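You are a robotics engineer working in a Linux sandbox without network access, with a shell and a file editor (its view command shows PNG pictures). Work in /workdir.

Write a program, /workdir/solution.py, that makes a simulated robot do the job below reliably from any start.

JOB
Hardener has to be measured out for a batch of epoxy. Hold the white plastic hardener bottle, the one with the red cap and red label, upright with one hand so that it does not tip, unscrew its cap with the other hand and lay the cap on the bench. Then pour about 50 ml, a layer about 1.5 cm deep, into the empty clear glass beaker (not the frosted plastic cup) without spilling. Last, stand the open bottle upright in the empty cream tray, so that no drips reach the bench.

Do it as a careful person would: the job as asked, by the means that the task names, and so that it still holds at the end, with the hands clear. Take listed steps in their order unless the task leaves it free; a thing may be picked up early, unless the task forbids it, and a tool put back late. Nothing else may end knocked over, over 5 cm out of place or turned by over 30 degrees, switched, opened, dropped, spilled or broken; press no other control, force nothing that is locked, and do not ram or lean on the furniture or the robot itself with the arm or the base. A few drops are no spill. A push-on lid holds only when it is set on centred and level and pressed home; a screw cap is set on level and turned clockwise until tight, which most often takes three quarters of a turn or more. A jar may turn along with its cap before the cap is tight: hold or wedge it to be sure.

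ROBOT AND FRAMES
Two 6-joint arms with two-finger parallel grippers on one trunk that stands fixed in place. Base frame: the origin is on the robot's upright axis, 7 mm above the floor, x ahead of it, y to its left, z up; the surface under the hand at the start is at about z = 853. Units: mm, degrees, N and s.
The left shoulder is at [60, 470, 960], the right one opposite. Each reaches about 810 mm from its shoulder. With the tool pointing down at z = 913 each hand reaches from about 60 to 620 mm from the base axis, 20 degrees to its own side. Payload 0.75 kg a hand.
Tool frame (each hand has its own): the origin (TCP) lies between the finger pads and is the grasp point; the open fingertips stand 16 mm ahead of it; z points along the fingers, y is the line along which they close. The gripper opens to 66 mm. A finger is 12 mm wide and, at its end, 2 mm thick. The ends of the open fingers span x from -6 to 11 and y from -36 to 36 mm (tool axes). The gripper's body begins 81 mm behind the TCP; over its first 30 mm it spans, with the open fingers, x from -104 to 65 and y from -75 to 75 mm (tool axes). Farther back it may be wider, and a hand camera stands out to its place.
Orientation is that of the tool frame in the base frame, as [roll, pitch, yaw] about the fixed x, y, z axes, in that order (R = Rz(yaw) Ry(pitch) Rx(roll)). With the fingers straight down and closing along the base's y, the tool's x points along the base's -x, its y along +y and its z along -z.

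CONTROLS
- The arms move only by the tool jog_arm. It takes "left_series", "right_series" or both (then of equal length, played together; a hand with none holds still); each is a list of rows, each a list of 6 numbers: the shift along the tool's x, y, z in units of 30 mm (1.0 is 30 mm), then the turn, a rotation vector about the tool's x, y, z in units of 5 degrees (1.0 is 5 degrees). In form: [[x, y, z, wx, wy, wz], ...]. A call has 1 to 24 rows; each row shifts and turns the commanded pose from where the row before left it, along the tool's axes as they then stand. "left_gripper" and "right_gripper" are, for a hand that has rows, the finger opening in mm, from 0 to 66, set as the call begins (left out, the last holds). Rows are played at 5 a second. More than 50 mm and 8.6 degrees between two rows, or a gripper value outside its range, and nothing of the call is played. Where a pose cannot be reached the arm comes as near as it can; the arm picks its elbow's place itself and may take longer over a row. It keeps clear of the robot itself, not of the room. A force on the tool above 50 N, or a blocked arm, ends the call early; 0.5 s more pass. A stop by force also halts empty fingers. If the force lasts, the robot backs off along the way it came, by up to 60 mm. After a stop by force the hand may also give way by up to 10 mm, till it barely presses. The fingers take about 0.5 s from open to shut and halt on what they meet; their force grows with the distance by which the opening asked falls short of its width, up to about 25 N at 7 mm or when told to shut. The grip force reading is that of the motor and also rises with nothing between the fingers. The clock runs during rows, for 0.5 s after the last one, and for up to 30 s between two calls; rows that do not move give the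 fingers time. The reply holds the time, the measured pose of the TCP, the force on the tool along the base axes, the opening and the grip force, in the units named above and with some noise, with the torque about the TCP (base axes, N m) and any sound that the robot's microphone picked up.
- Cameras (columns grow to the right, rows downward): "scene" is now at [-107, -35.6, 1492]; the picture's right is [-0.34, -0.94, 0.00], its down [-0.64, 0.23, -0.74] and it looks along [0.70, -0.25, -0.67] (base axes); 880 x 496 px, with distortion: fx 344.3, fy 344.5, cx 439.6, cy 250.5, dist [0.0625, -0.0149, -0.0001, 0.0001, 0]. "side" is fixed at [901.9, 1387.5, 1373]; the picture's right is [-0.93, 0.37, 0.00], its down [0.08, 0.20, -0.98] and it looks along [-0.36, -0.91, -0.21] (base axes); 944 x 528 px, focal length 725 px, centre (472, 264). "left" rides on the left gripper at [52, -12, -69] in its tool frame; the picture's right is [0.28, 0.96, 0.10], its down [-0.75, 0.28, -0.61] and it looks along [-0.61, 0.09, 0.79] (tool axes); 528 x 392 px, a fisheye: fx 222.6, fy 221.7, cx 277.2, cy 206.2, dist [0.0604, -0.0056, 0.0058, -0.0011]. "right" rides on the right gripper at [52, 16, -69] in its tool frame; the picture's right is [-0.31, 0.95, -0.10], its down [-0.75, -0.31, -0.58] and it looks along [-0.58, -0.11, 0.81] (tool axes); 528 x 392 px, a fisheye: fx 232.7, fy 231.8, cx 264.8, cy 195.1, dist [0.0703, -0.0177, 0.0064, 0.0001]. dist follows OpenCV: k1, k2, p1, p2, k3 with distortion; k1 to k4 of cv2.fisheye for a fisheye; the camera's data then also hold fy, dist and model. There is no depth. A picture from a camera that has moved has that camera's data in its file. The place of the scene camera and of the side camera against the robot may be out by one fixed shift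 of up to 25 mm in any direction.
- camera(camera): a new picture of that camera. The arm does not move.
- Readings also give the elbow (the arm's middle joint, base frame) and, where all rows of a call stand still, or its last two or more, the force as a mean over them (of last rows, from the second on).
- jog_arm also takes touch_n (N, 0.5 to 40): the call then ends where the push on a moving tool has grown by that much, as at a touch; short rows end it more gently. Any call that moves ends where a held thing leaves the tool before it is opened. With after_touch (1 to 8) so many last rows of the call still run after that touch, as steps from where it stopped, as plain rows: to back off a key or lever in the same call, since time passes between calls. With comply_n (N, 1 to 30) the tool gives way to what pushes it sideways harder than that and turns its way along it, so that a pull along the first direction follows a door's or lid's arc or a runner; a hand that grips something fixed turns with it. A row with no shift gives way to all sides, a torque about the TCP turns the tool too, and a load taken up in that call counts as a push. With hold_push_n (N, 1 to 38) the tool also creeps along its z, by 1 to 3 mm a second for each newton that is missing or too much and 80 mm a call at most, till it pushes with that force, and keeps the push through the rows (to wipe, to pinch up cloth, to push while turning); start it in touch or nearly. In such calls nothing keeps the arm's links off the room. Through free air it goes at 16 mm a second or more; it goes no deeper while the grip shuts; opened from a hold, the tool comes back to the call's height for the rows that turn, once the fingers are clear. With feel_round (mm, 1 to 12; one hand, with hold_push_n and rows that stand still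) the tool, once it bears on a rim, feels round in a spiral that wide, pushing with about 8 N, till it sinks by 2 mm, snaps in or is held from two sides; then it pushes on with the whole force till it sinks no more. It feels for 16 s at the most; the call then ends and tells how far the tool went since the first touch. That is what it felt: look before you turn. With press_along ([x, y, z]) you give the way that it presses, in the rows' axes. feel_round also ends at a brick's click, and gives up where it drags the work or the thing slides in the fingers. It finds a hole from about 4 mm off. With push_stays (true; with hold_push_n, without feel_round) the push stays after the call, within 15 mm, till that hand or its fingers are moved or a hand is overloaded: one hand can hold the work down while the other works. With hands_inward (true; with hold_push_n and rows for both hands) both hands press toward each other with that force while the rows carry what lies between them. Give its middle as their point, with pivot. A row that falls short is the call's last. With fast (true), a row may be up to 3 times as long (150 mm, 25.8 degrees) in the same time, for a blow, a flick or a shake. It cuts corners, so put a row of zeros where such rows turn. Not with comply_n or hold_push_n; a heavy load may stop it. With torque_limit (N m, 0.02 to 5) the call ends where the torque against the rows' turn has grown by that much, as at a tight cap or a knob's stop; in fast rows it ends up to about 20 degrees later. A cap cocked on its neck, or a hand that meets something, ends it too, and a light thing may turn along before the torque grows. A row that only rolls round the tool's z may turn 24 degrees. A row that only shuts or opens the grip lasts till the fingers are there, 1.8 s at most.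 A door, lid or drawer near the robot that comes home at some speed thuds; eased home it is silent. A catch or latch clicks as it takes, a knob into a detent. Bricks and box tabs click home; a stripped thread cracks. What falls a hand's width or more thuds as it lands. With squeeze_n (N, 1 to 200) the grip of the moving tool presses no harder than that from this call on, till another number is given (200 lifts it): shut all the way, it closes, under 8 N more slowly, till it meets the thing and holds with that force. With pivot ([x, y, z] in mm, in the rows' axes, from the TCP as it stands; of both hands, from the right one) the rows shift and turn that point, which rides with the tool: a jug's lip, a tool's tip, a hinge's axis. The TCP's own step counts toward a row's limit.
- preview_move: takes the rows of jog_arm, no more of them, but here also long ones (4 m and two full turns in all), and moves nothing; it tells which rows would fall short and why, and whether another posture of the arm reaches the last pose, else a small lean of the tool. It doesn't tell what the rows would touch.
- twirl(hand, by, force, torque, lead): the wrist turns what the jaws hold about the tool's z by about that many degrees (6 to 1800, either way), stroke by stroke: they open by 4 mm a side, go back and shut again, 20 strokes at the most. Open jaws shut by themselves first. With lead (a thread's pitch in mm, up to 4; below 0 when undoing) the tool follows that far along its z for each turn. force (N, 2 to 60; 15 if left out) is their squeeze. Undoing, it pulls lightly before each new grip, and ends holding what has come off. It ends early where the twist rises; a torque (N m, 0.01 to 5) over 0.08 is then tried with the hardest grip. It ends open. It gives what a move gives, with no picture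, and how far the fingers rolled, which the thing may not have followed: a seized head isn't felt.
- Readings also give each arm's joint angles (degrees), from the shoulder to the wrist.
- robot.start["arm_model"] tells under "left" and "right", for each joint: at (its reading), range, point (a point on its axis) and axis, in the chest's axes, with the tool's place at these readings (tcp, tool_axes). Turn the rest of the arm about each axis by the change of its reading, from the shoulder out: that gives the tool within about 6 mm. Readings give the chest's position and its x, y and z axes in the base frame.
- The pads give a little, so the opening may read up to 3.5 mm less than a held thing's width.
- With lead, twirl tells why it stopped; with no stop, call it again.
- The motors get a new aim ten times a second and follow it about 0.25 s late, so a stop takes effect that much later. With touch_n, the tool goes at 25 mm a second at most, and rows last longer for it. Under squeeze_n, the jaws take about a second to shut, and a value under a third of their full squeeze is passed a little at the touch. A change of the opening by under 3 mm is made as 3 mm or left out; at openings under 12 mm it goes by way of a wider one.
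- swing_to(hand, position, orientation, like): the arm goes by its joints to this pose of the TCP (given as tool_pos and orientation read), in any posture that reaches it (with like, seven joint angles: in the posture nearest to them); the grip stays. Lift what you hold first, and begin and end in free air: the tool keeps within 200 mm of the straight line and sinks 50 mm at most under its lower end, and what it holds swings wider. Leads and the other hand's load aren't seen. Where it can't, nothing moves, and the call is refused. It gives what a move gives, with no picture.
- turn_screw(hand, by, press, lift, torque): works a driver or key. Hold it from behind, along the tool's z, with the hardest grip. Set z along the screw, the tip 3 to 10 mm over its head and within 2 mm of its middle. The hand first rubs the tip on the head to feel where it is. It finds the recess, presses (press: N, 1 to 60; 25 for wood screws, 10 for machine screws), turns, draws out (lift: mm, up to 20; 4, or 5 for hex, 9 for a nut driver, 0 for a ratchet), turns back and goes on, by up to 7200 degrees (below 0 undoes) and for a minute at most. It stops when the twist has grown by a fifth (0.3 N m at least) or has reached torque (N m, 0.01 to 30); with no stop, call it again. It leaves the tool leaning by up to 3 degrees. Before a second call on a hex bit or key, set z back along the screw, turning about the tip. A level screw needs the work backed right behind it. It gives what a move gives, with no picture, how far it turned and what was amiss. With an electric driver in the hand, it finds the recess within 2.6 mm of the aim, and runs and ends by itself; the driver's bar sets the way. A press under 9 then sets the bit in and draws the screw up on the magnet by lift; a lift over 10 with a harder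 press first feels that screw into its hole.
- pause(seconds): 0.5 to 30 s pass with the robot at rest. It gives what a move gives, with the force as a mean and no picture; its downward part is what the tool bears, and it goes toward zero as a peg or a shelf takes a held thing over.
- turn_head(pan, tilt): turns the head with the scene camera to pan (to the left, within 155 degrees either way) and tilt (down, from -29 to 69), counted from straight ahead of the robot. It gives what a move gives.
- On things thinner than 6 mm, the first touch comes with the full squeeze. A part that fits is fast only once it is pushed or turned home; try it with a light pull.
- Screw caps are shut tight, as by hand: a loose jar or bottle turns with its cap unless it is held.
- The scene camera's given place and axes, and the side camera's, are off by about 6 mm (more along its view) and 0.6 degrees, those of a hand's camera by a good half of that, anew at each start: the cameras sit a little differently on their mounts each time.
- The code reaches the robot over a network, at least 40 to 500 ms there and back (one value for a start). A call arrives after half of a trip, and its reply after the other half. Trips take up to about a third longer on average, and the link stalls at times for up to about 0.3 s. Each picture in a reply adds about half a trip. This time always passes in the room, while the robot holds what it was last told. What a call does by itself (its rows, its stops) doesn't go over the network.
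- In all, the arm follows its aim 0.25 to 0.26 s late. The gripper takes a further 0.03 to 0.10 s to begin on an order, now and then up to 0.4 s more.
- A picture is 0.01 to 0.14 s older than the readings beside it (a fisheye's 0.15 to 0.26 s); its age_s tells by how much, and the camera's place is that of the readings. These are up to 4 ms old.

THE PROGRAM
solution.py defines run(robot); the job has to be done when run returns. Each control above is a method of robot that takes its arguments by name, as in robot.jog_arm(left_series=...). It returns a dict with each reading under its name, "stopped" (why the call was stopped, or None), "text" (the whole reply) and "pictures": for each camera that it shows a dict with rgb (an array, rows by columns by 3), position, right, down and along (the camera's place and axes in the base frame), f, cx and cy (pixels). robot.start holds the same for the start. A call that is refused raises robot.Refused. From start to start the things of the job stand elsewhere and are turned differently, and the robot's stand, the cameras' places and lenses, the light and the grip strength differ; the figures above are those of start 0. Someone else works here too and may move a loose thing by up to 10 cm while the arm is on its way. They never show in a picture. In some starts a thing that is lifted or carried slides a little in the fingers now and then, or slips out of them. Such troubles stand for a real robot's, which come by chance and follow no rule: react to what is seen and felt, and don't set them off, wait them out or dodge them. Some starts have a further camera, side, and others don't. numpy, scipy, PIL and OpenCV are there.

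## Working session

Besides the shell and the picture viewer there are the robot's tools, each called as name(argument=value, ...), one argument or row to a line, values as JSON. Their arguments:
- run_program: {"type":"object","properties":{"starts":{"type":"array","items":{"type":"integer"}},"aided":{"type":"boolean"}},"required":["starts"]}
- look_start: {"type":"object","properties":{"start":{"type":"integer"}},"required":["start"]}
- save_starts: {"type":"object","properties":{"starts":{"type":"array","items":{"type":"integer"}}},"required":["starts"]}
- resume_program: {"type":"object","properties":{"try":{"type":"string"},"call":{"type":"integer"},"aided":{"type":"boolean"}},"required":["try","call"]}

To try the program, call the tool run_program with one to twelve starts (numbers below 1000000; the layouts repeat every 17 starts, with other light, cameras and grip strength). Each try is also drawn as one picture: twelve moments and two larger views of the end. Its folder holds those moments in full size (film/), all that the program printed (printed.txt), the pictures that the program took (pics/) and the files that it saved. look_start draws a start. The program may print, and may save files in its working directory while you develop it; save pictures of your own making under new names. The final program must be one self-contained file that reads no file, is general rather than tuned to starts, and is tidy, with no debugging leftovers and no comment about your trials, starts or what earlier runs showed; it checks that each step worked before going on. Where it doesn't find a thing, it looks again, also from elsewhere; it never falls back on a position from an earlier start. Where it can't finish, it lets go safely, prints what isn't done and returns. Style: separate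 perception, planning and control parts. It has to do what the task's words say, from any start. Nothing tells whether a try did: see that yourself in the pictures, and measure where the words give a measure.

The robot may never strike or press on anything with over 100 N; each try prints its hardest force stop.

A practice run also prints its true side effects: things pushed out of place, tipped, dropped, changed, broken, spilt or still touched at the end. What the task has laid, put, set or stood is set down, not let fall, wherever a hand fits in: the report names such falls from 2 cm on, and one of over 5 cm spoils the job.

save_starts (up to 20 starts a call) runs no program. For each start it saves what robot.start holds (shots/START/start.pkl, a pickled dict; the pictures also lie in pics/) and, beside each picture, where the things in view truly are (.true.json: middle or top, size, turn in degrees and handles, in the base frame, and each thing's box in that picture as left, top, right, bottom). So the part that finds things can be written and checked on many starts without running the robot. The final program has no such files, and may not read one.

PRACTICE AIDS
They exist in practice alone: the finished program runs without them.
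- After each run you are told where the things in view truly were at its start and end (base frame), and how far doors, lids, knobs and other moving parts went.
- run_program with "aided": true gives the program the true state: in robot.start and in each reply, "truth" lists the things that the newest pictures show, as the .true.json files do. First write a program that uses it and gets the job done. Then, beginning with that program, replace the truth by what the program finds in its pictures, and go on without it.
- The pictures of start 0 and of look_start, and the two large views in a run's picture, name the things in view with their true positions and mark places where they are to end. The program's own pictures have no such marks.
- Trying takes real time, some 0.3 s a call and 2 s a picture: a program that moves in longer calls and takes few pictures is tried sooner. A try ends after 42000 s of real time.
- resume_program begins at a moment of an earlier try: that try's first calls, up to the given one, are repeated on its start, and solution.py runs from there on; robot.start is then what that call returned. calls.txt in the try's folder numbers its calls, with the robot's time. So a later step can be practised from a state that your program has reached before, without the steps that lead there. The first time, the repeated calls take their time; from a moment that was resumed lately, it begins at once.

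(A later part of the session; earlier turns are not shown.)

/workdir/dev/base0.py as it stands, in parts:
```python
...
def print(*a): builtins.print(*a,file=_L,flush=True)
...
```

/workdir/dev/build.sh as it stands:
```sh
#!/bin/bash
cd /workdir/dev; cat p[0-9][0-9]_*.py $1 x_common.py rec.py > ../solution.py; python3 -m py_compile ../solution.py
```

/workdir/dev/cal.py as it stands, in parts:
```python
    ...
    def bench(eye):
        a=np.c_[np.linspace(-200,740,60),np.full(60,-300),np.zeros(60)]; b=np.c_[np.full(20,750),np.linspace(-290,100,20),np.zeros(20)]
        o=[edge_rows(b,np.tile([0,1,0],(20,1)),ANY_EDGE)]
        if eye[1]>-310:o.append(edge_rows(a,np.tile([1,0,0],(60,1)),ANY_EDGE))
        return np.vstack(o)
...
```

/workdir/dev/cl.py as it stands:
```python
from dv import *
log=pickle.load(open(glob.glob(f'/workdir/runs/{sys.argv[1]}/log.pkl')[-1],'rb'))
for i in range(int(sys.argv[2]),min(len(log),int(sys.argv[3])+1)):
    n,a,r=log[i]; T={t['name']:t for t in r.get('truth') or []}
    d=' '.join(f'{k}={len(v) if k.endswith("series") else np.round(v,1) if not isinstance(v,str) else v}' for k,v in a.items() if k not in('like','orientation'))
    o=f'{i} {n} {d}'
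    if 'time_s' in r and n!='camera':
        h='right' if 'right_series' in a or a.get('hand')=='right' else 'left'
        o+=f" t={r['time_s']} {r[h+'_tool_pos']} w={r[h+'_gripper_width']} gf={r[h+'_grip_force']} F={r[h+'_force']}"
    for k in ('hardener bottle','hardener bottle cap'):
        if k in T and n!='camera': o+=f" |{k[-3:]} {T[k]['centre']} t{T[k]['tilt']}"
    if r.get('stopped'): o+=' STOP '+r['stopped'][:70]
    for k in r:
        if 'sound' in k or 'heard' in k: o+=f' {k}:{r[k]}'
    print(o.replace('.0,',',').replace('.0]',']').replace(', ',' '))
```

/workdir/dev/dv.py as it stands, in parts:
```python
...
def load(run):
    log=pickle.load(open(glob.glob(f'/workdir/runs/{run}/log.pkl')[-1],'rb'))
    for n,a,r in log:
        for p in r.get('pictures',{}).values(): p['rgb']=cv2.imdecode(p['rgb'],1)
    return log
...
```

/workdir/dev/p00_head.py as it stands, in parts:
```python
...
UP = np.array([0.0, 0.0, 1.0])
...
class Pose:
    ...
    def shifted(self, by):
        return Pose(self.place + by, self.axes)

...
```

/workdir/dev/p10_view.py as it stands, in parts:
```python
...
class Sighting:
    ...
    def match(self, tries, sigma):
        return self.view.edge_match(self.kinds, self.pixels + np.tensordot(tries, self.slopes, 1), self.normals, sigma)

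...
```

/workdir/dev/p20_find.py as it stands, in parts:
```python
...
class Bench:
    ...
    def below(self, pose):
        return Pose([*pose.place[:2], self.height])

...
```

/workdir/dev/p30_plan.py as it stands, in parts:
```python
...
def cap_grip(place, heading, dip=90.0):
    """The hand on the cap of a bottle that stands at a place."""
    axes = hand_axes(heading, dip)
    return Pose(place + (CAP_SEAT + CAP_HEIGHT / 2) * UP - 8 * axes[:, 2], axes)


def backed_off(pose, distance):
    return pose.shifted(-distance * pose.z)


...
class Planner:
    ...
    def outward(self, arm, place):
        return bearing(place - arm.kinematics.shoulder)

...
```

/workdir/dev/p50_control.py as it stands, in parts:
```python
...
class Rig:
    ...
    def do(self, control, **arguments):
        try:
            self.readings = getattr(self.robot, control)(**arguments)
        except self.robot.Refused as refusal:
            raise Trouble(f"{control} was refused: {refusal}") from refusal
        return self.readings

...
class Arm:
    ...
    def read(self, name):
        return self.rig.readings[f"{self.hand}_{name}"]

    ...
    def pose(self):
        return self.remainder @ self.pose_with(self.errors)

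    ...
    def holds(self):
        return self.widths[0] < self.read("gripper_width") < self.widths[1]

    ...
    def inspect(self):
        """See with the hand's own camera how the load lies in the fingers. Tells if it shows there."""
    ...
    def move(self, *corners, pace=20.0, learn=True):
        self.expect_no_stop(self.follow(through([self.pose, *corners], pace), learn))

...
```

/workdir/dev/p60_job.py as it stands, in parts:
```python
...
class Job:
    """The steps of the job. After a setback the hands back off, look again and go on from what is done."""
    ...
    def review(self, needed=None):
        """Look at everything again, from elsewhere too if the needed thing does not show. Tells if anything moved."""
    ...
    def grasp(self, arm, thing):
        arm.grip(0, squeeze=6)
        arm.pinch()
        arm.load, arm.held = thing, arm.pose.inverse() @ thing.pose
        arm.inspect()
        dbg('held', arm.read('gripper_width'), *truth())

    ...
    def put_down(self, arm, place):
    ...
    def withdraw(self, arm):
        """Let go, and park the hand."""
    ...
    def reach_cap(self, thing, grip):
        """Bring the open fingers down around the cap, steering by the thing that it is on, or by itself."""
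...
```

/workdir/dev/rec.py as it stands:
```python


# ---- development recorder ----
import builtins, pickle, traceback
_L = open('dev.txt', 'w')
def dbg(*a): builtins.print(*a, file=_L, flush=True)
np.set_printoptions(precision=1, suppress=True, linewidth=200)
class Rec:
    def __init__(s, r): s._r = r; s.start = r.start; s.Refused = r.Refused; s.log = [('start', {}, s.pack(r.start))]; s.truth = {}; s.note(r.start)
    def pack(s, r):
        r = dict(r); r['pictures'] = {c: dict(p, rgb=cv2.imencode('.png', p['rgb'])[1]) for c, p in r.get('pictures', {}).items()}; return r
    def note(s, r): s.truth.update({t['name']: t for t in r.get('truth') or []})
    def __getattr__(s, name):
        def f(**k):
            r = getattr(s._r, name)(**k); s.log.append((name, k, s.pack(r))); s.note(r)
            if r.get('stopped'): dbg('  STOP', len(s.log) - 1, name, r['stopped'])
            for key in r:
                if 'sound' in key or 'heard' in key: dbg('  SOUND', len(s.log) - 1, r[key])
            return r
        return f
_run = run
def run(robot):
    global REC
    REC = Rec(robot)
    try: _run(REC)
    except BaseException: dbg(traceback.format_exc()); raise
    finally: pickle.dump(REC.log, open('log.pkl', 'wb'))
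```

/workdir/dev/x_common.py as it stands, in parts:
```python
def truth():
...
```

```bash
cd /workdir/dev; cat > /tmp/x61.py <<'E'

def _work(self):
    arm, bottle = self.right, self.bench.bottle
    for k in range(14):
        deep=(0,7)[k%2]
        try:
            self.review(bottle)
            grip=cap_grip(bottle.pose.place,self.planner.outward(arm,bottle.pose.place),80)
            grip=backed_off(grip,-deep)
            self.reach_cap(bottle,grip)
            self.grasp(arm,bottle)
            p=arm.pose; t0=self.rig.time; place=bottle.pose.place; bottle.pose=None
            arm.move(p.shifted(30*UP),pace=12)
            for j in range(3):
                arm.move(p.shifted([0,15*(j%2==0),30]),pace=12)
            self.rig.do('pause',seconds=3)
            ok=arm.holds; arm.inspect()
            dbg('RESULT',k,deep,'held' if ok else 'lost in pause',arm.read('gripper_width'))
            self.put_down(arm,place)
        except Trouble as e:
            dbg('RESULT',k,deep,'trouble',e,self.rig.time-t0,*truth())
            if arm.load: arm.load.pose=self.bench.below(arm.load_pose)
            self.withdraw(arm)
Job.work=_work
E
./build.sh "../runs/015_start61/state8.py /tmp/x61.py"
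```

```text
(no output)
```

resume_program(
  try="015_start61",
  call=8,
  aided=true,
)

```text
start 61: the program ran to its end; ended at 554 s after 438 calls; force stops 0; side effects: none; picture: runs/016_start61/film.png
truly, at the start (base frame, mm): hardener bottle middle [503.0, -299.0, 937.0], turned 107.0 degrees; resin bench top [582.0, 357.0, 863.0], turned -87.0 degrees; lab beaker middle [484.0, -59.0, 910.0], turned 51.0 degrees; finished tray middle [457.0, 135.0, 873.0], turned -89.0 degrees; hardener bottle cap middle [503.0, -299.0, 1006.0], turned 107.0 degrees; robot print middle [585.0, 478.0, 891.0], turned -57.0 degrees; serpent print middle [571.0, 377.0, 892.0], turned -87.0 degrees; owl print middle [581.0, 558.0, 893.0], turned -87.0 degrees; sponge middle [573.0, -104.0, 877.0]; tower print middle [568.0, 689.0, 895.0], turned -7.0 degrees
truly, at the end (base frame, mm): hardener bottle middle [523.0, -294.0, 937.0], turned 99.0 degrees; resin bench top [582.0, 357.0, 863.0], turned -87.0 degrees; lab beaker middle [484.0, -59.0, 910.0], turned 51.0 degrees; finished tray middle [457.0, 135.0, 873.0], turned -89.0 degrees; hardener bottle cap middle [523.0, -294.0, 1006.0], turned 99.0 degrees; serpent print middle [571.0, 377.0, 892.0], turned -87.0 degrees; robot print middle [585.0, 478.0, 891.0], turned -57.0 degrees; fresh carbon cartridge middle [628.0, -397.0, 928.0], turned -85.0 degrees; owl print middle [581.0, 558.0, 893.0], turned -87.0 degrees; print drawer middle [433.0, 394.0, 727.0], slid to 0.0 (shut 0.0, open 330.0)
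truly, parts that move: print drawer slides from 0 (shut) to 330 (open) mm: 0 at the start, 0 to 0 on the way, 0 at the end; fume filter door turns from 0 (shut) to 110 (open) degrees: 0 at the start, 0 to 0 on the way, 0 at the end; glove drawer slides from 0 (shut) to 330 (open) mm: 0 at the start, 0 to 0 on the way, 0 at the end; fume filter speed dial turns from 0 (shut) to 120 (open) degrees: 0 at the start, 0 to 0 on the way, 0 at the end; ultrasonic cleaner start key slides from 0 (shut) to 3 (open) mm: -0 at the start, -0 to -0 on the way, -0 at the end
Not done: the cap is not unscrewed; the cap is not seen on the bench; the 50 ml are not poured; the bottle does not stand in the tray. The hardener stands 0.0 mm deep.
```

```bash
cd /workdir/dev; ./lg 016_start61 200 | grep "RESULT\|inspect" | sed 's/axis.*slid/slid/; s/the right hand was stopped: //; s/; the commanded pose is now the measured one//'
```

```text
 inspect bottle 0.67 tcp in thing [ -0.8 0.3 149. ] slid [ 0.3 0.1 -0.5] 0
RESULT 0 0 trouble stopped in row 5 (right hand): the held thing left the tool 2.6000000000000014 | T b [505 -294 937] yaw 106 t
 inspect bottle 0.64 tcp in thing [ 0.2 0.2 145.2] slid [-0.2 0.9 -0.3] 0.2
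RESULT 1 7 trouble stopped in row 4 (right hand): the held thing left the tool 2.700000000000003 | T b [508 -297 937] yaw 104 ti
 inspect bottle 0.64 tcp in thing [ -3.8 -0.7 151.2] slid [ 0. -1.3 0.1] 0.4
RESULT 2 0 trouble stopped in row 4 (right hand): the held thing left the tool 2.5 | T b [508 -297 937] yaw 103 tilt 0 foot 863 
 inspect bottle 0.65 tcp in thing [ -0.1 0.4 142.1] slid [-0.4 0.1 -0.1] 0.1
 inspect bottle 0.73 tcp in thing [ -0.3 0.4 160.4] slid [-0.2 -0. 18.3] 0.2
RESULT 3 7 held 34.4
 inspect bottle 0.67 tcp in thing [ -1.2 -0.2 150.4] slid [-0.4 0.2 0.2] 0.1
 inspect bottle 0.67 tcp in thing [ -1.1 0.2 150.3] slid [ 0.1 0.3 -0.1] 0.1
RESULT 4 0 held 34.2
 inspect bottle 0.65 tcp in thing [ 0.2 0.3 146.3] slid [-0.2 0.8 -0.4] 0.2
 inspect bottle 0.66 tcp in thing [ 0.3 0.6 146.1] slid [ 0.1 0.3 -0.2] 0.1
RESULT 5 7 held 33.9
 inspect bottle 0.68 tcp in thing [ -0.1 0.6 152.1] slid [-0.8 -0.3 -0. ] 0.3
 inspect bottle 0.68 tcp in thing [ 0. 0.5 152.4] slid [ 0.1 -0.1 0.3] 0.1
RESULT 6 0 held 33.9
 inspect bottle 0.68 tcp in thing [ -0. 0.5 142. ] slid [-0.2 -0.6 0.4] 0.1
 inspect bottle 0.68 tcp in thing [ 0.2 0.7 143.2] slid [0.2 0.2 1.2] 0.4
RESULT 7 7 held 34.7
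 inspect bottle 0.66 tcp in thing [ -2.4 0. 147.5] slid [ 0.2 -0.8 -0.3] 0.3
 inspect bottle 0.65 tcp in thing [ -2.1 -0.4 147.7] slid [ 0.3 -0.4 0.1] 0.2
RESULT 8 0 held 33.9
 inspect bottle 0.66 tcp in thing [ -0.4 0.5 144.3] slid [-0.2 0.5 0.1] 0.1
 inspect bottle 0.65 tcp in thing [ -0.1 0.7 144.5] slid [0.2 0.2 0.2] 0
RESULT 9 7 held 33.9
 inspect bottle 0.68 tcp in thing [ -2.7 -0.8 148.2] slid [-0.3 0.1 -0.3] 0.1
 inspect bottle 0.67 tcp in thing [ -2.8 -0.5 148.3] slid [-0. 0.3 0.1] 0.1
RESULT 10 0 held 33.9
 inspect bottle 0.67 tcp in thing [ -0.6 0.2 142.2] slid [ 0. 0.2 -0. ] 0.1
RESULT 11 7 trouble stopped in row 5 (right hand): the held thing left the tool 2.5 | T b [521 -297 937] yaw 100 tilt 0 foot 863
 inspect bottle 0.67 tcp in thing [ -0.4 0.1 151.7] slid [ 0.1 1.1 -0.2] 0.2
 inspect bottle 0.68 tcp in thing [ -0.7 0.1 151.8] slid [-0.3 0.1 0.1] 0.1
RESULT 12 0 held 34.2
 inspect bottle 0.63 tcp in thing [ -1.5 -0. 139.9] slid [-0.9 1.4 -0.3] 0.4
 inspect bottle 0.64 tcp in thing [ -2. -0.7 142.6] slid [-0.6 -0.7 2.7] 0.4
RESULT 13 7 held 34.4
```

```bash
cd /workdir/dev; ./lg 015_start58 210 | grep -v "learn\|plan" | sed -n 1,48p; ./py cl.py 015_start58 104 124
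```

```text
# None
# STATE 8 t=6.1 | T b [390 -102 928] yaw -154 tilt 0 foot 854 cap [390 -102 998] -81 0
 inspect bottle 0.71 tcp in thing [ 2.3 -3.1 83.5] axis [-56.5 -0.1 -9.4] slid [ 0.7 0.9 -0.1] 0.4
held 56.2 | T b [390 -103 928] yaw -154 tilt 0 foot 854 cap [390 -103 998] -81 0
 stroke 34 | T b [389 -103 928] yaw -154 tilt 0 foot 854 cap [389 -103 999] 9 0
 stroke 34 | T b [387 -105 928] yaw -154 tilt 0 foot 854 cap [387 -105 1000] 98 0
 stroke 34 | T b [388 -104 928] yaw -154 tilt 1 foot 854 cap [389 -105 1001] -172 1
 stroke 34.2 | T b [388 -105 928] yaw -154 tilt 1 foot 853 cap [388 -106 1002] -81 1
 stroke 34 | T b [389 -104 928] yaw -154 tilt 1 foot 853 cap [390 -105 1001] 10 1
 stroke 34.6 | T b [389 -104 928] yaw -154 tilt 1 foot 853 cap [390 -105 1001] 99 1
 inspect bottle 0.7 tcp in thing [ 1.8 -3.2 82.9] axis [-56.7 0.7 -8. ] slid [-0.5 -0.1 -0.5] 1.6
lift [ 1.3 0.1 36. ] [-1.6 1.1 0.7] 34.6 | T b [389 -104 928] yaw -154 tilt 1 foot 853 cap [391 -105 1037] 99 1
# STATE 66 t=101
 inspect cap 0.73 tcp in thing [-0.3 -0.3 15.2] axis [ 1. -0.2 -57.3] slid [-0.3 -0.3 1.2] 0.7
INJECTED lay_cap 2 | T b [389 -104 928] yaw -154 tilt 1 foot 853 cap [390 -106 1001] 98 1
SETBACK 75 the cap has slipped out | T b [389 -104 928] yaw -154 tilt 1 foot 853 cap [390 -105 1001] 98 1
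# STATE 74 t=110.8
 inspect bottle 0.59 tcp in thing [ 2.3 -2.7 84.3] axis [-56.5 -0.1 -9.4] slid [ 0.4 -0. 0.2] 0
held 57.4 | T b [387 -103 928] yaw -154 tilt 0 foot 854 cap [387 -103 1000] 98 0
 stroke 26.8 | T b [382 -101 929] yaw -144 tilt 2 foot 853 cap [379 -102 1001] 109 2
 STOP 123 jog_arm stopped in row 6 (right hand): the held thing left the tool; the commanded pose is now the measured one
SETBACK 124 the right hand was stopped: stopped in row 6 (right hand): the held thing left the tool; the commanded pose is now the measured one | T b [379 -102 929] yaw -147 tilt 4 foot 852 cap [374 -103 1001] 
# STATE 123 t=182.1
 inspect bottle 0.63 tcp in thing [ 1.6 -2.8 83.5] axis [-56.5 0. -9.7] slid [0.2 0.4 0. ] 0.1
held 56.2 | T b [385 -101 928] yaw -144 tilt 0 foot 854 cap [385 -101 1000] 110 0
 stroke 34 | T b [384 -101 928] yaw -144 tilt 0 foot 854 cap [384 -101 1002] -160 1
 stroke 34.6 | T b [385 -101 928] yaw -144 tilt 0 foot 854 cap [385 -101 1001] -71 1
 stroke 34 | T b [385 -101 928] yaw -144 tilt 0 foot 854 cap [385 -101 1001] 18 1
 stroke 34.6 | T b [385 -101 928] yaw -144 tilt 0 foot 854 cap [385 -101 1001] 107 1
 stroke 33.8 | T b [385 -101 928] yaw -144 tilt 0 foot 854 cap [385 -101 1001] -163 1
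 stroke 34.7 | T b [385 -101 928] yaw -144 tilt 0 foot 854 cap [385 -101 1001] -74 1
 inspect bottle 0.73 tcp in thing [ 1.3 -2.8 83.4] axis [-56.7 0.5 -8.6] slid [-0.3 0.1 -0. ] 1.2
lift [-0.5 0.1 35.5] [-1. 0.8 0.1] 34.7 | T b [385 -101 928] yaw -144 tilt 0 foot 854 cap [385 -101 1036] -74 1
# STATE 190 t=281.1
 inspect cap 0.75 tcp in thing [-1.4 0.2 20.1] axis [ 0.5 -0.5 -57.3] slid [-1.4 0.2 6.1] 0.4
 inspect cap 0.78 tcp in thing [-0.8 -0.6 20. ] axis [ 0.8 -0.5 -57.3] slid [ 0.6 -0.8 -0.1] 0.3
 inspect cap 0.84 tcp in thing [-0.6 -0.6 21.4] axis [ 0.7 -0.5 -57.3] slid [0.2 0. 1.4] 0.1
carried [ 424.9 -208.4 1025.2] [-0.4 0.2 -0.5] [ 34.1 16. 71.7 0.2 92.3 -120. ] | T b [385 -101 928] yaw -144 tilt 0 foot 854 cap [423 -221 1032] -87 1
set down cap [ 426.2 -208.6 858. ] | T b [384 -101 928] yaw -144 tilt 0 foot 854 cap [424 -222 862] -87 0
left cap [ 422.3 -209.5 858. ] | T b [384 -101 928] yaw -144 tilt 0 foot 854 cap [424 -222 862] -87 0
# STATE 215 t=315.7
 inspect bottle 0.67 tcp in thing [ 1.4 -2.9 83.8] axis [-56.6 0.5 -8.8] slid [ 0.1 -0.2 0.4] 0.2
 inspect bottle 0.67 tcp in thing [ 1.4 -3.4 83.4] axis [-56.6 0.4 -8.7] slid [ 0. -0.4 -0.4] 0.1
 inspect bottle 0.66 tcp in thing [ 1.6 -2.9 83.7] axis [-56.6 0.5 -8.8] slid [0.2 0.5 0.3] 0.1
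 inspect bottle 0.69 tcp in thing [ 1.5 -3. 83.6] axis [-56.6 0.5 -8.9] slid [-0.1 -0.1 -0. ] 0.2
 inspect bottle 0.63 tcp in thing [ 1.4 -3.1 83.6] axis [-56.6 0.5 -8.9] slid [-0.1 -0.1 0. ] 0.1
 inspect bottle 0.63 tcp in thing [ 0.9 -2.9 84.2] axis [-56.6 0.6 -8.8] slid [-0.5 0.2 0.6] 0.2
carried [455.3 174.6 993.2] [ 1.6 0.8 -2. ] [-16.4 11.8 105.7 84.7 -65.3 -66.4] | T b [455 161 1063] yaw -167 tilt 1 foot 988 cap [424 -222 862] -87 0
104 jog_arm left_series=4 left_gripper=0.0 squeeze_n=6 t=156.4 [396.7 -96.7 937.8] w=57.6 gf=6.9 F=[-6.9 11 3.8] |tle [387 -103 928] t0 |cap [387 -103 1000] t0
105 jog_arm left_series=4 left_gripper=47.0 squeeze_n=200 t=157.9 [396.7 -96.7 937.8] w=57.4 gf=22.6 F=[-6.7 10.5 4.3] |tle [387 -103 928] t0 |cap [387 -103 1000] t0
106 camera camera=left
107 swing_to hand=right position=[ 354.6 -143.2 1092.2] t=160.9 [354.4 -145.1 1086.6] w=65.7 gf=0.1 F=[-14.6 -15.9 -12.2] |tle [387 -103 928] t0 |cap [387 -103 1000] t0
108 camera camera=scene
109 camera camera=right
110 jog_arm right_series=8 t=164.3 [388.1 -105.7 1043.5] w=65.7 gf=0.0 F=[-17.8 -21.3 -12] |tle [387 -103 928] t0 |cap [387 -103 1000] t0
111 camera camera=right
112 jog_arm right_series=3 t=166.0 [387.4 -104.6 1027.2] w=65.7 gf=0.1 F=[20.4 21.4 8.3] |tle [387 -103 928] t0 |cap [387 -103 1000] t0
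113 camera camera=right
114 jog_arm right_series=4 t=167.9 [386.7 -104.9 1006.1] w=65.7 gf=0.0 F=[17.8 21.4 6.6] |tle [387 -103 928] t0 |cap [387 -103 1000] t0
115 camera camera=right
116 jog_arm right_series=2 t=169.5 [388.8 -106.3 1007.9] w=65.7 gf=0.1 F=[-14 -14.3 -7.1] |tle [387 -103 928] t0 |cap [387 -103 1000] t0
117 jog_arm right_series=2 t=170.6 [387.5 -105.2 1006] w=65.7 gf=0.0 F=[5.2 3.7 7.6] |tle [387 -103 928] t0 |cap [387 -103 1000] t0
118 jog_arm right_series=4 right_gripper=19.0 squeeze_n=200 t=172.2 [387.7 -105.1 1005.9] w=34.4 gf=23.5 F=[5.1 5.6 8.4] |tle [387 -103 928] t0 |cap [387 -103 1000] t0
119 jog_arm right_series=6 t=174.1 [394.9 -108.3 1006.9] w=26.8 gf=17.6 F=[15.8 10 13.8] |tle [382 -101 929] t2 |cap [379 -102 1001] t2
120 jog_arm right_series=4 right_gripper=48.0 squeeze_n=200 t=176.6 [395.3 -108.1 1007] w=48.2 gf=0.1 F=[5.4 4.5 2.1] |tle [383 -101 928] t1 |cap [381 -101 1001] t1
121 jog_arm right_series=4 t=178.0 [386.9 -105.8 1004] w=48.2 gf=0.1 F=[0.4 0.5 3.9] |tle [383 -101 928] t1 |cap [381 -101 1001] t1
122 jog_arm right_series=4 right_gripper=19.0 squeeze_n=200 t=179.7 [385.5 -104.6 1003.9] w=33.8 gf=22.6 F=[-9.7 -10.8 0.4] |tle [385 -100 928] t1 |cap [385 -101 1001] t1
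123 jog_arm right_series=6 t=182.1 [396.3 -111.5 1004.1] w=19.3 gf=0.1 F=[6.5 6.5 4] |tle [379 -102 929] t4 |cap [374 -103 1001] t4 STOP stopped in row 6 (right hand): the held thing left the tool; the comma
124 jog_arm right_series=4 right_gripper=66.0 squeeze_n=200 t=184.2 [396.3 -111.5 1004.1] w=65.9 gf=0.1 F=[5.9 5.1 2.5] |tle [379 -102 929] t4 |cap [374 -103 1001] t4
```

```bash
cd /workdir/dev; grep -n "learn right\|settle right\|stroke" ../runs/015_start58/dev.txt | sed 's/  */ /g' | cut -c1-130 | head -42; ./py cl.py 015_start58 30 170 | grep "right_gripper=19\|camera=right" | cut -c1-175
```

```text
6: learn right 0.47 moved [ 0.3 10. 6.7] [-0.3 -0.4 1.3] chi 1.0
51: learn right 0.56 moved [ 1.2 3.4 -1.8] [ 0.6 -0. 0.3] chi 1.1
53: settle right 0 [0.1 0.8 0.1] [ 0.2 -0.2 -0.1] q [ 48. 28.9 52. -0.2 99.3 -29.3]
54: learn right 0.77 moved [-0.1 1. -0.1] [-0.5 -0. -0.1] chi 0.9
56: settle right 0 [-0.2 0. -0.3] [-0.1 0.2 0.1] q [ 47.7 28.1 56.5 0.2 95.7 -29.8]
57: learn right 0.71 moved [ 0.1 0.2 -0.3] [ 0.1 -0. 0. ] chi 0.6
59: settle right 0 [ 0.5 -0.3 0.7] [0.1 0. 0. ] q [ 47.6 27.7 60.8 0.2 91.7 -29.8]
60: learn right 0.71 moved [-0.2 0.3 -0.1] [-0.1 0.1 -0. ] chi 0.6
61: stroke 34.0 | T b [389.0, -103.0, 928.0] yaw -154.0 tilt 0 foot 854.0 cap [389.0, -103.0, 999.0] 9.0 0
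62: stroke 34.0 | T b [387.0, -105.0, 928.0] yaw -154.0 tilt 0 foot 854.0 cap [387.0, -105.0, 1000.0] 98.0 0
63: stroke 34.0 | T b [388.0, -104.0, 928.0] yaw -154.0 tilt 1 foot 854.0 cap [389.0, -105.0, 1001.0] -172.0 1
64: stroke 34.2 | T b [388.0, -105.0, 928.0] yaw -154.0 tilt 1 foot 853.0 cap [388.0, -106.0, 1002.0] -81.0 1
65: stroke 34.0 | T b [389.0, -104.0, 928.0] yaw -154.0 tilt 1 foot 853.0 cap [390.0, -105.0, 1001.0] 10.0 1
66: stroke 34.6 | T b [389.0, -104.0, 928.0] yaw -154.0 tilt 1 foot 853.0 cap [390.0, -105.0, 1001.0] 99.0 1
71: settle right 0 [1.3 0.5 0. ] [-0. -0.1 -0.1] q [ 47.6 28.4 52.3 -0.1 99. -118.7]
76: settle right 0 [-0.1 -0. -0. ] [-0.1 0. -0. ] q [ 47.6 28.4 52.2 -0.1 99.2 -118.7]
90: settle right 3 [0.1 7. 6.8] [ 0.9 -0.7 0.9] q [ 41.3 21.5 62.2 0.2 94.9 -118.9]
144: learn right 0.58 moved [-0. -1.9 -2.2] [ 0.7 -0.1 0. ] chi 1.4
146: settle right 0 [ 1.1 -0.3 0.2] [ 0.1 -0.1 -0.1] q [ 48.1 28.6 52. -0.3 99.8 -29.5]
147: learn right 0.71 moved [-0.7 -0.1 0.4] [-0.3 -0.1 -0. ] chi 0.7
149: settle right 0 [-0.2 0.8 0.4] [-0.3 -0. -0. ] q [ 48.2 28.4 55.6 -0.2 96.8 -29.5]
150: learn right 0.68 moved [-0.1 0.1 0.5] [ 0.1 -0.2 0. ] chi 0.8
152: settle right 0 [-0.8 0.8 -0.2] [ 0.2 -0. 0.6] q [ 48.1 27.8 60.7 0.2 92.2 -30.2]
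153: learn right 0.66 moved [-0.2 -0.4 -0.9] [ 0.1 0. -0. ] chi 1.0
156: settle right 1 [-0.2 0.1 -1.2] [-0.1 0. -0. ] q [ 48.1 28.1 60.1 -0.1 92.7 -29.6]
157: stroke 26.8 | T b [382.0, -101.0, 929.0] yaw -144.0 tilt 2 foot 853.0 cap [379.0, -102.0, 1001.0] 109.0 2
206: learn right 0.53 moved [ 1. -0.1 -0.4] [0.1 0.2 0.1] chi 1.2
208: settle right 0 [ 0.5 -0.3 0.3] [ 0.4 -0.4 -0. ] q [ 48.6 28.4 52.3 -0.3 99.6 -29.5]
209: learn right 0.74 moved [-0.5 -0.1 0.7] [-0.3 -0. -0.1] chi 0.5
214: settle right 3 [ 0.9 0.8 -1.2] [ 0.1 -0. 0.2] q [ 48.4 28.3 56. 0.1 96.2 -29.9]
215: learn right 0.69 moved [-0.4 0.1 0.5] [ 0.1 -0.1 -0. ] chi 0.6
217: settle right 0 [-0.5 -0.3 -1. ] [-0.1 0.1 -0.3] q [ 48.4 28. 60.5 0. 92.5 -29.4]
218: learn right 0.67 moved [ 0.4 0.1 -0.7] [ 0. 0. -0.] chi 0.5
220: settle right 0 [0.2 0. 0.4] [ 0.1 -0. -0. ] q [ 48.4 27.9 60.2 0.1 92.6 -29.7]
221: stroke 34.0 | T b [384.0, -101.0, 928.0] yaw -144.0 tilt 0 foot 854.0 cap [384.0, -101.0, 1002.0] -160.0 1
222: stroke 34.6 | T b [385.0, -101.0, 928.0] yaw -144.0 tilt 0 foot 854.0 cap [385.0, -101.0, 1001.0] -71.0 1
223: stroke 34.0 | T b [385.0, -101.0, 928.0] yaw -144.0 tilt 0 foot 854.0 cap [385.0, -101.0, 1001.0] 18.0 1
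224: stroke 34.6 | T b [385.0, -101.0, 928.0] yaw -144.0 tilt 0 foot 854.0 cap [385.0, -101.0, 1001.0] 107.0 1
225: stroke 33.8 | T b [385.0, -101.0, 928.0] yaw -144.0 tilt 0 foot 854.0 cap [385.0, -101.0, 1001.0] -163.0 1
226: stroke 34.7 | T b [385.0, -101.0, 928.0] yaw -144.0 tilt 0 foot 854.0 cap [385.0, -101.0, 1001.0] -74.0 1
231: settle right 0 [-0.2 -0.2 -0.5] [-0.1 0.2 0.1] q [ 48.3 28.9 50.7 0.3 100.9 -119.3]
236: settle right 0 [0. 0. 0.] [0. 0. 0.] q [ 48.3 28.9 50.7 0.3 100.9 -119.3]
35 camera camera=right
37 camera camera=right
39 camera camera=right
41 camera camera=right
42 jog_arm right_series=4 right_gripper=19.0 squeeze_n=200 t=59.7 [390.2 -106.3 1006.2] w=34.0 gf=23.1 F=[15.3 18.2 5.1] |tle [390 -103 928] t0 |cap [390 -103 998] t0
46 jog_arm right_series=4 right_gripper=19.0 squeeze_n=200 t=67.4 [389.7 -107.8 1005.7] w=34.0 gf=22.9 F=[7.6 9.2 0] |tle [390 -103 928] t0 |cap [390 -103 999] t0
50 jog_arm right_series=4 right_gripper=19.0 squeeze_n=200 t=74.0 [389.3 -106.5 1007.1] w=34.2 gf=23.3 F=[4.4 8 -0.1] |tle [389 -104 928] t1 |cap [389 -104 1000] t1
54 jog_arm right_series=4 right_gripper=19.0 squeeze_n=200 t=81.0 [389.3 -108.7 1006.2] w=34.2 gf=23.0 F=[0.9 0.6 -0.7] |tle [389 -104 928] t1 |cap [389 -104 1001] t0
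58 jog_arm right_series=4 right_gripper=19.0 squeeze_n=200 t=87.6 [390.2 -107.3 1007.5] w=34.0 gf=22.8 F=[9.2 11.9 2.9] |tle [389 -104 928] t1 |cap [390 -105 1001] t0
62 jog_arm right_series=4 right_gripper=19.0 squeeze_n=200 t=94.6 [390.3 -107.8 1007.9] w=34.6 gf=22.7 F=[9.5 11.4 1.2] |tle [389 -104 928] t1 |cap [390 -105 1001] t1
68 camera camera=right
71 jog_arm right_series=3 right_gripper=19.0 t=106.8 [400 -136.3 1044.9] w=18.5 gf=0.0 F=[18.6 20 8.2] |tle [389 -104 928] t1 |cap [390 -106 1001] t1
109 camera camera=right
111 camera camera=right
113 camera camera=right
115 camera camera=right
118 jog_arm right_series=4 right_gripper=19.0 squeeze_n=200 t=172.2 [387.7 -105.1 1005.9] w=34.4 gf=23.5 F=[5.1 5.6 8.4] |tle [387 -103 928] t0 |cap [387 -103 1000] t0
122 jog_arm right_series=4 right_gripper=19.0 squeeze_n=200 t=179.7 [385.5 -104.6 1003.9] w=33.8 gf=22.6 F=[-9.7 -10.8 0.4] |tle [385 -100 928] t1 |cap [385 -101 1001] t1
155 camera camera=right
157 camera camera=right
162 camera camera=right
164 camera camera=right
166 jog_arm right_series=4 right_gripper=19.0 squeeze_n=200 t=241.8 [384.9 -103.2 1007.7] w=34.0 gf=23.1 F=[-2.4 -3.4 -5.6] |tle [384 -101 928] t0 |cap [385 -101 1000] t0
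170 jog_arm right_series=4 right_gripper=19.0 squeeze_n=200 t=248.4 [385.3 -103.4 1010.6] w=34.6 gf=22.3 F=[2 2.6 -0.4] |tle [385 -101 928] t0 |cap [385 -101 1000] t0
```

```bash
cd /workdir/runs; python3 - <<'E'
import glob,re
n=0
for d in sorted(glob.glob('/workdir/runs/01[0-5]_*')):
    try: L=open(d+'/dev.txt').read().split('\n')
    except: continue
    prev=None; out=[]
    for l in L:
        m=re.match(r'\s*(held|stroke) ([\d.]+) \| T b .*? yaw ([-\d.]+) tilt (\d+).*cap \[.*\] ([-\d.]+)',l)
        if not m: continue
        b,c=float(m[3]),float(m[5])
        if m[1]=='stroke' and prev:
            db=(b-prev[0]+180)%360-180; dc=(c-prev[1]+180)%360-180; n+=1
            if abs(db)>2 or dc<84 or float(m[2])<33 or int(m[4])>1: out.append((m[2],db,dc,m[4]))
        prev=b,c
    if out: print(d[-11:],out)
print(n)
E
cd ../dev; grep -n -B12 -A6 "STOP" ../runs/015_start59/dev.txt | grep -v "SAG\|track" | sed 's/  */ /g' | cut -c1-200 | tail -50
```

```text
011_start49 [('33.8', 6.0, 93.0, '1')]
012_start51 [('34.3', 0.0, 83.0, '1')]
015_start55 [('34.2', 10.0, 12.0, '3'), ('34.0', 0.0, 90.0, '2'), ('34.6', 0.0, 91.0, '2'), ('33.9', 0.0, 89.0, '2'), ('34.6', 0.0, 90.0, '2')]
015_start58 [('26.8', 10.0, 11.0, '2')]
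241
92- settle right 0 [-1. 0.7 0.9] [ 0.2 -0.4 0.1] q [ 36.5 -12.5 138.1 -3.4 55.6 -84.5]
95- down 9.0 [-1.2 -0.3 -0.9] [2.2, 0.6, 6.2]
97- down 6.5 [-1. 0.6 -0.3] [1.5, -0.3, 7.9]
99- down 4.0 [-0.8 0.6 2. ] [-4.8, -0.2, 18.0]
101- down 1.5 [-0.6 0.5 4.4] [-7.3, -2.1, 29.3]
103-set down cap [ 258. -338.1 853.4] | T b [295.0, -197.0, 930.0] yaw -178.0 tilt 0 foot 856.0 cap [250.0, -335.0, 870.0] -17.0 0
104: STOP 82 jog_arm stopped in row 1 (right hand): the force on the tool passed its limit at 62 N (the readings are from after the stop); the commanded pose is now the measured one
110- search cap [(0.74, [246.0, -342.0, 853.0], True), (0.12, [204.0, -672.0, 853.0], False), (0.16, [219.0, -676.0, 853.0], False), (0.12, [442.0, -687.0, 853.0], False), (0.2, [185.0, -539.0, 853.0]
```

```bash
cd /workdir/dev; ./lg 015_start59 210 | grep -v "learn\|plan" | sed -n 3,22p; ./py cl.py 015_start59 77 86; ./lg 015_start55 210 | grep -v "learn\|plan" | sed -n 2,30p
```

```text
 inspect bottle 0.67 tcp in thing [ 1. -4. 83.1] axis [-56.4 -0.1 -10. ] slid [-0.3 0.2 0.4] 0
held 55.7 | T b [296 -197 930] yaw -178 tilt 0 foot 856 cap [296 -197 999] -178 0
 stroke 33.8 | T b [296 -197 930] yaw -178 tilt 0 foot 856 cap [296 -197 1000] -88 0
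 stroke 34.3 | T b [295 -197 930] yaw -178 tilt 0 foot 856 cap [295 -197 1001] 1 0
 stroke 33.8 | T b [296 -197 930] yaw -178 tilt 0 foot 856 cap [296 -197 1002] 90 0
 stroke 34.3 | T b [295 -197 930] yaw -178 tilt 0 foot 856 cap [296 -197 1002] 179 0
 stroke 33.8 | T b [295 -197 930] yaw -178 tilt 0 foot 856 cap [296 -197 1002] -91 1
 stroke 34.3 | T b [295 -197 930] yaw -178 tilt 0 foot 856 cap [295 -197 1002] -2 0
 inspect bottle 0.7 tcp in thing [ 1. -4.1 82.7] axis [-56.4 -0.2 -10.3] slid [-0. -0.1 -0.4] 0.4
lift [-0.1 1.4 35.8] [ 0.1 -0.5 0.4] 34.3 | T b [295 -197 930] yaw -178 tilt 0 foot 856 cap [295 -196 1038] -2 1
# STATE 65 t=99
 inspect cap 0.81 tcp in thing [-0.6 -0.1 10.1] axis [ 0.7 0.5 -57.3] slid [-0.6 -0.1 -3.9] 1
 inspect cap 0.85 tcp in thing [-0.3 -0.4 10.2] axis [ 0.1 0.5 -57.3] slid [ 0.2 -0.2 0.1] 0.6
 inspect cap 0.83 tcp in thing [-0.3 -0.4 10.4] axis [ -0.1 0.5 -57.3] slid [ 0.1 -0. 0.2] 0.2
carried [ 260. -339.7 1031.8] [ 1. -1.3 -0.2] [ 35.7 -22.2 115.6 -3.3 88.1 -85.2] | T b [295 -197 930] yaw -178 tilt 0 foot 856 cap [254 -338 1042] -17 0
set down cap [ 258. -338.1 853.4] | T b [295 -197 930] yaw -178 tilt 0 foot 856 cap [250 -335 870] -17 0
 STOP 82 jog_arm stopped in row 1 (right hand): the force on the tool passed its limit at 62 N (the readings are from after the stop); the commanded pose is now the measured one
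left cap [ 246.4 -341.8 853.4] | T b [294 -197 930] yaw -178 tilt 0 foot 856 cap [244 -339 864] -16 0
# STATE 86 t=128.2
 inspect bottle 0.71 tcp in thing [ 1.4 -4. 83.2] axis [-56.4 -0.1 -10.2] slid [0.5 0.1 0.4] 0.2
77 jog_arm right_series=2 t=115.2 [252.7 -340 873.3] w=34.3 gf=32.8 F=[2.2 0.6 6.2] |tle [295 -197 930] t0 |cap [249 -336 873] t1
78 jog_arm right_series=2 t=116.3 [252.9 -339 871.4] w=34.3 gf=32.6 F=[1.5 -0.3 7.9] |tle [295 -197 930] t0 |cap [250 -335 871] t0
79 jog_arm right_series=2 t=117.3 [253.1 -339 871.2] w=34.3 gf=33.6 F=[-4.8 -0.2 18] |tle [295 -197 930] t0 |cap [250 -336 870] t0
80 jog_arm right_series=2 t=118.4 [253.3 -339.1 871.1] w=34.3 gf=32.8 F=[-7.3 -2.1 29.3] |tle [295 -197 930] t0 |cap [250 -335 870] t0
81 jog_arm right_series=2 t=119.5 [253.2 -339.1 871.1] w=34.3 gf=33.0 F=[-1.8 -1.2 13.4] |tle [295 -197 930] t0 |cap [250 -335 870] t0
82 jog_arm right_series=4 right_gripper=66.0 squeeze_n=200 t=120.4 [248.8 -341.8 871.9] w=59.8 gf=0.1 F=[-2.2 -1.9 -5.6] |tle [294 -197 930] t0 |cap [244 -339 864] t0 STOP stopped in row 1 (right hand): the force on the tool passed its limit 
83 jog_arm right_series=24 t=125.8 [211.9 -369.2 1089.9] w=46.6 gf=0.0 F=[3.9 1.6 -6.6] |tle [294 -197 930] t0 |cap [244 -339 864] t0
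84 jog_arm right_series=1 t=126.7 [211.6 -369.4 1090.3] w=46.6 gf=0.1 F=[2.8 2.1 -6.7] |tle [294 -197 930] t0 |cap [244 -339 864] t0
85 swing_to hand=right position=[ 246.2 -401.4 1136.3] t=128.2 [246.9 -401.4 1128.3] w=46.6 gf=0.1 F=[2.1 1.5 -5.1] |tle [294 -197 930] t0 |cap [244 -339 864] t0
86 camera camera=scene
# STATE 8 t=6.9 | T b [392 -156 932] yaw -50 tilt 0 foot 858 cap [392 -156 1002] -50 0
 inspect bottle 0.69 tcp in thing [ 1.3 -2.1 79.9] axis [-56.4 0.2 -9.8] slid [-0.8 -0.9 -0. ] 0.1
held 56.4 | T b [393 -155 932] yaw -50 tilt 0 foot 858 cap [393 -155 1002] -50 0
 stroke 34.2 | T b [393 -155 932] yaw -50 tilt 0 foot 858 cap [393 -155 1003] 39 1
 stroke 34.4 | T b [392 -156 932] yaw -50 tilt 1 foot 858 cap [392 -156 1004] 128 1
 stroke 34 | T b [392 -156 932] yaw -50 tilt 1 foot 858 cap [392 -156 1005] -142 1
 stroke 34.4 | T b [393 -155 932] yaw -50 tilt 0 foot 858 cap [392 -155 1005] -53 2
 stroke 33.9 | T b [393 -155 932] yaw -50 tilt 0 foot 858 cap [392 -155 1005] 37 1
 stroke 34.4 | T b [392 -156 932] yaw -50 tilt 0 foot 858 cap [392 -155 1005] 128 1
 inspect bottle 0.67 tcp in thing [ 1.9 -2.4 80. ] axis [-56.3 0.1 -10.5] slid [ 0.6 -0.3 0. ] 0.6
lift [-0.4 0.7 36.4] [ 0.2 -0.3 -0. ] 34.4 | T b [392 -156 932] yaw -50 tilt 0 foot 858 cap [391 -154 1042] 128 1
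INJECTED unscrew 2 | T b [392 -156 932] yaw -50 tilt 0 foot 858 cap [391 -152 1008] 128 24
# STATE 65 t=97.8
SETBACK 67 the cap has slipped out | T b [392 -156 932] yaw -50 tilt 0 foot 858 cap [391 -152 1008] 128 24
# STATE 66 t=99.7
 inspect bottle 0.65 tcp in thing [ 3.2 -3.9 83.4] axis [-56.4 -0.3 -10.2] slid [ 0.1 -1.1 0.3] 0.6
held 55.9 | T b [393 -155 932] yaw -50 tilt 0 foot 858 cap [393 -155 1005] 126 0
 stroke 34.2 | T b [388 -152 933] yaw -40 tilt 3 foot 857 cap [385 -152 1006] 138 3
 stroke 34.4 | T b [389 -151 933] yaw -41 tilt 1 foot 858 cap [388 -153 1005] -135 1
 stroke 34 | T b [390 -151 933] yaw -41 tilt 2 foot 858 cap [389 -153 1005] -45 1
 stroke 34.6 | T b [389 -151 933] yaw -41 tilt 2 foot 857 cap [389 -154 1006] 46 1
 stroke 33.9 | T b [390 -151 933] yaw -41 tilt 2 foot 857 cap [390 -153 1006] 135 1
 stroke 34.6 | T b [390 -151 933] yaw -41 tilt 2 foot 857 cap [390 -153 1006] -135 1
 inspect bottle 0.63 tcp in thing [ 6.3 -8.1 82.8] axis [-56.7 -0.6 -8.1] slid [ 3.2 -4.2 -0.6] 2.1
lift [-0.5 0.9 35.7] [-4.7 6.9 1. ] 34.6 | T b [390 -151 933] yaw -41 tilt 2 foot 857 cap [390 -152 1041] -135 1
# STATE 130 t=196.4
 inspect cap 0.92 tcp in thing [ 1. -0.2 16.9] axis [ -0.5 0.6 -57.3] slid [ 1. -0.2 2.9] 0.3
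 inspect cap 0.94 tcp in thing [ 0.9 0.1 17. ] axis [ -1. 0.6 -57.3] slid [-0.1 0.3 0.1] 0.5
 inspect cap 0.9 tcp in thing [ 0.9 -0. 16.9] axis [ -0.6 0.6 -57.3] slid [-0. -0.1 -0.1] 0.4
```

```bash
cd /workdir/runs; for d in 01[1235]_*; do grep -m2 "inspect cap" $d/dev.txt | tail -1 | sed 's/.*tcp in thing \[//; s/\].*//' | awk -v d=${d:1:2}_${d:9} '{printf "%s(%s %s %s) ", d,$1,$2,$3}'; done; echo; for d in 01[1235]_*; do grep -H "STOP" $d/dev.txt | grep -v "held thing" | cut -c1-170; done; cd ../dev; ./py cl.py 015_start59 38 64 | cut -c1-120
```

```text
12_46(-1. -0.1 24.6) 12_50(1.1 -0.5 19.) 12_51(0.8 -0.4 27.2) 12_52(1.1 0.6 21.4) 13_53(-0.1 0.8 12.9) 13_54(0.9 -0.5 14.8) 13_55(0.9 -0.1 16.3) 13_56(0.4 1. 16.2) 13_57(0.6 -0.6 15.4) 13_58(1. -0.7 14.5) 13_59(-0.3 -0.1 17.2) 13_60(-1. 0.4 13.3) 13_61(0.7 0.4 9.5) 13_62(0.5 0.3 16.1) 13_63(0.3 -0.1 9.9) 13_64(0.9 -1.1 15.1) 15_51(-0.9 0.4 12.6) 15_53(1.3 0.2 17.5) 15_54(0.6 0.1 15.2) 15_55(0.9 0.1 17.) 15_56(0.2 0.9 17.8) 15_57(-0.1 0.8 9.1) 15_58(-1.4 0.2 20.1) 15_59(-0.3 -0.4 10.2) 15_60(-0. 1.1 13.8) 15_61(1.2 -0. 18.6) 15_62(1.9 -0.4 13.8) 15_63(-0.1 -0.7 14.) 
013_start53/dev.txt:  STOP 83 jog_arm stopped in row 6 (left hand): the force on the tool passed its limit at 50 N (the readings are from after the stop); the commanded p
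015_start59/dev.txt:  STOP 82 jog_arm stopped in row 1 (right hand): the force on the tool passed its limit at 62 N (the readings are from after the stop); the commanded 
38 camera camera=right
39 jog_arm right_series=3 t=56.4 [300.7 -200.2 1005.5] w=66.0 gf=0.2 F=[0.9 -0.1 6.3] |tle [296 -197 930] t0 |cap [295 -
40 camera camera=right
41 jog_arm right_series=4 right_gripper=19.0 squeeze_n=200 t=58.7 [300.2 -199.5 1003.9] w=33.8 gf=32.8 F=[-1.6 -2.7 4.8]
42 jog_arm right_series=6 t=60.5 [300.9 -199.6 1004.8] w=33.8 gf=32.9 F=[1.6 1.1 9.3] |tle [296 -197 930] t0 |cap [296 -
43 jog_arm right_series=4 right_gripper=48.0 squeeze_n=200 t=62.2 [301.1 -199.4 1003.9] w=48.0 gf=0.1 F=[-3.6 -3.6 0.5] 
44 jog_arm right_series=4 t=63.8 [300.3 -199 1003.2] w=48.0 gf=0.0 F=[0.9 0.6 5.5] |tle [296 -197 930] t0 |cap [296 -197
45 jog_arm right_series=4 right_gripper=19.0 squeeze_n=200 t=65.4 [300.4 -199.2 1003.2] w=34.3 gf=32.6 F=[-4.6 -7.8 -0.1
46 jog_arm right_series=6 t=67.3 [300.6 -199.1 1004.1] w=34.3 gf=32.7 F=[-2.4 -2.6 5.9] |tle [295 -197 930] t0 |cap [295
47 jog_arm right_series=4 right_gripper=48.0 squeeze_n=200 t=69.0 [300.2 -198.7 1004.1] w=48.2 gf=0.1 F=[-3.4 -4 1.2] |t
48 jog_arm right_series=4 t=70.4 [300.7 -199 1003.7] w=48.2 gf=0.0 F=[-0.9 0.5 4.1] |tle [295 -197 930] t0 |cap [295 -19
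49 jog_arm right_series=4 right_gripper=19.0 squeeze_n=200 t=72.1 [300.8 -199 1003.7] w=33.8 gf=33.1 F=[2.9 3.6 8.3] |tl
50 jog_arm right_series=6 t=73.9 [300.7 -199 1004.6] w=33.8 gf=33.4 F=[0.9 1.5 10.7] |tle [296 -197 930] t0 |cap [296 -1
51 jog_arm right_series=4 right_gripper=48.0 squeeze_n=200 t=75.6 [301.1 -199.2 1004.4] w=48.0 gf=0.0 F=[-1.4 -3.1 3.3] 
52 jog_arm right_series=4 t=77.1 [301.1 -198.9 1003.7] w=48.0 gf=0.0 F=[-1.6 -2.7 1.7] |tle [295 -197 930] t0 |cap [295 
53 jog_arm right_series=4 right_gripper=19.0 squeeze_n=200 t=78.8 [301 -198.8 1003.7] w=34.3 gf=32.9 F=[-1.9 -2.4 1.1] |
54 jog_arm right_series=6 t=80.8 [300.7 -198.9 1003.7] w=34.3 gf=33.4 F=[0.6 2 9.3] |tle [295 -197 930] t0 |cap [296 -19
55 jog_arm right_series=4 right_gripper=48.0 squeeze_n=200 t=82.5 [300.3 -198.4 1003.7] w=48.5 gf=0.1 F=[-0.2 0.8 6.2] |
56 jog_arm right_series=4 t=84.0 [300.3 -198.3 1003.1] w=48.5 gf=0.1 F=[-1.2 -2.7 0] |tle [295 -197 930] t0 |cap [296 -1
57 jog_arm right_series=4 right_gripper=19.0 squeeze_n=200 t=85.7 [300.3 -198.4 1003.1] w=33.8 gf=32.7 F=[-0.5 -1.8 3.7]
58 jog_arm right_series=6 t=87.6 [300.3 -198.8 1003.2] w=33.8 gf=33.3 F=[1.7 2.1 8.8] |tle [295 -197 930] t0 |cap [296 -
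59 jog_arm right_series=4 right_gripper=48.0 squeeze_n=200 t=89.3 [300.4 -198.8 1002.3] w=47.8 gf=0.1 F=[1.4 3.1 5.6] |t
60 jog_arm right_series=4 t=90.8 [300.3 -199.1 1001.9] w=47.8 gf=0.1 F=[1.8 0.7 2.1] |tle [295 -197 930] t0 |cap [295 -1
61 jog_arm right_series=4 right_gripper=19.0 squeeze_n=200 t=92.5 [300.3 -199.1 1001.9] w=34.3 gf=33.5 F=[1.5 0.9 4.1] |
62 jog_arm right_series=6 t=94.5 [300.3 -199.2 1001.8] w=34.3 gf=32.6 F=[-2 -3.4 2] |tle [295 -197 930] t0 |cap [295 -19
63 jog_arm right_series=11 t=97.4 [300.5 -197.6 1037.5] w=34.3 gf=33.0 F=[1.8 1.7 -8.6] |tle [295 -197 930] t0 |cap [295
64 camera camera=left
```

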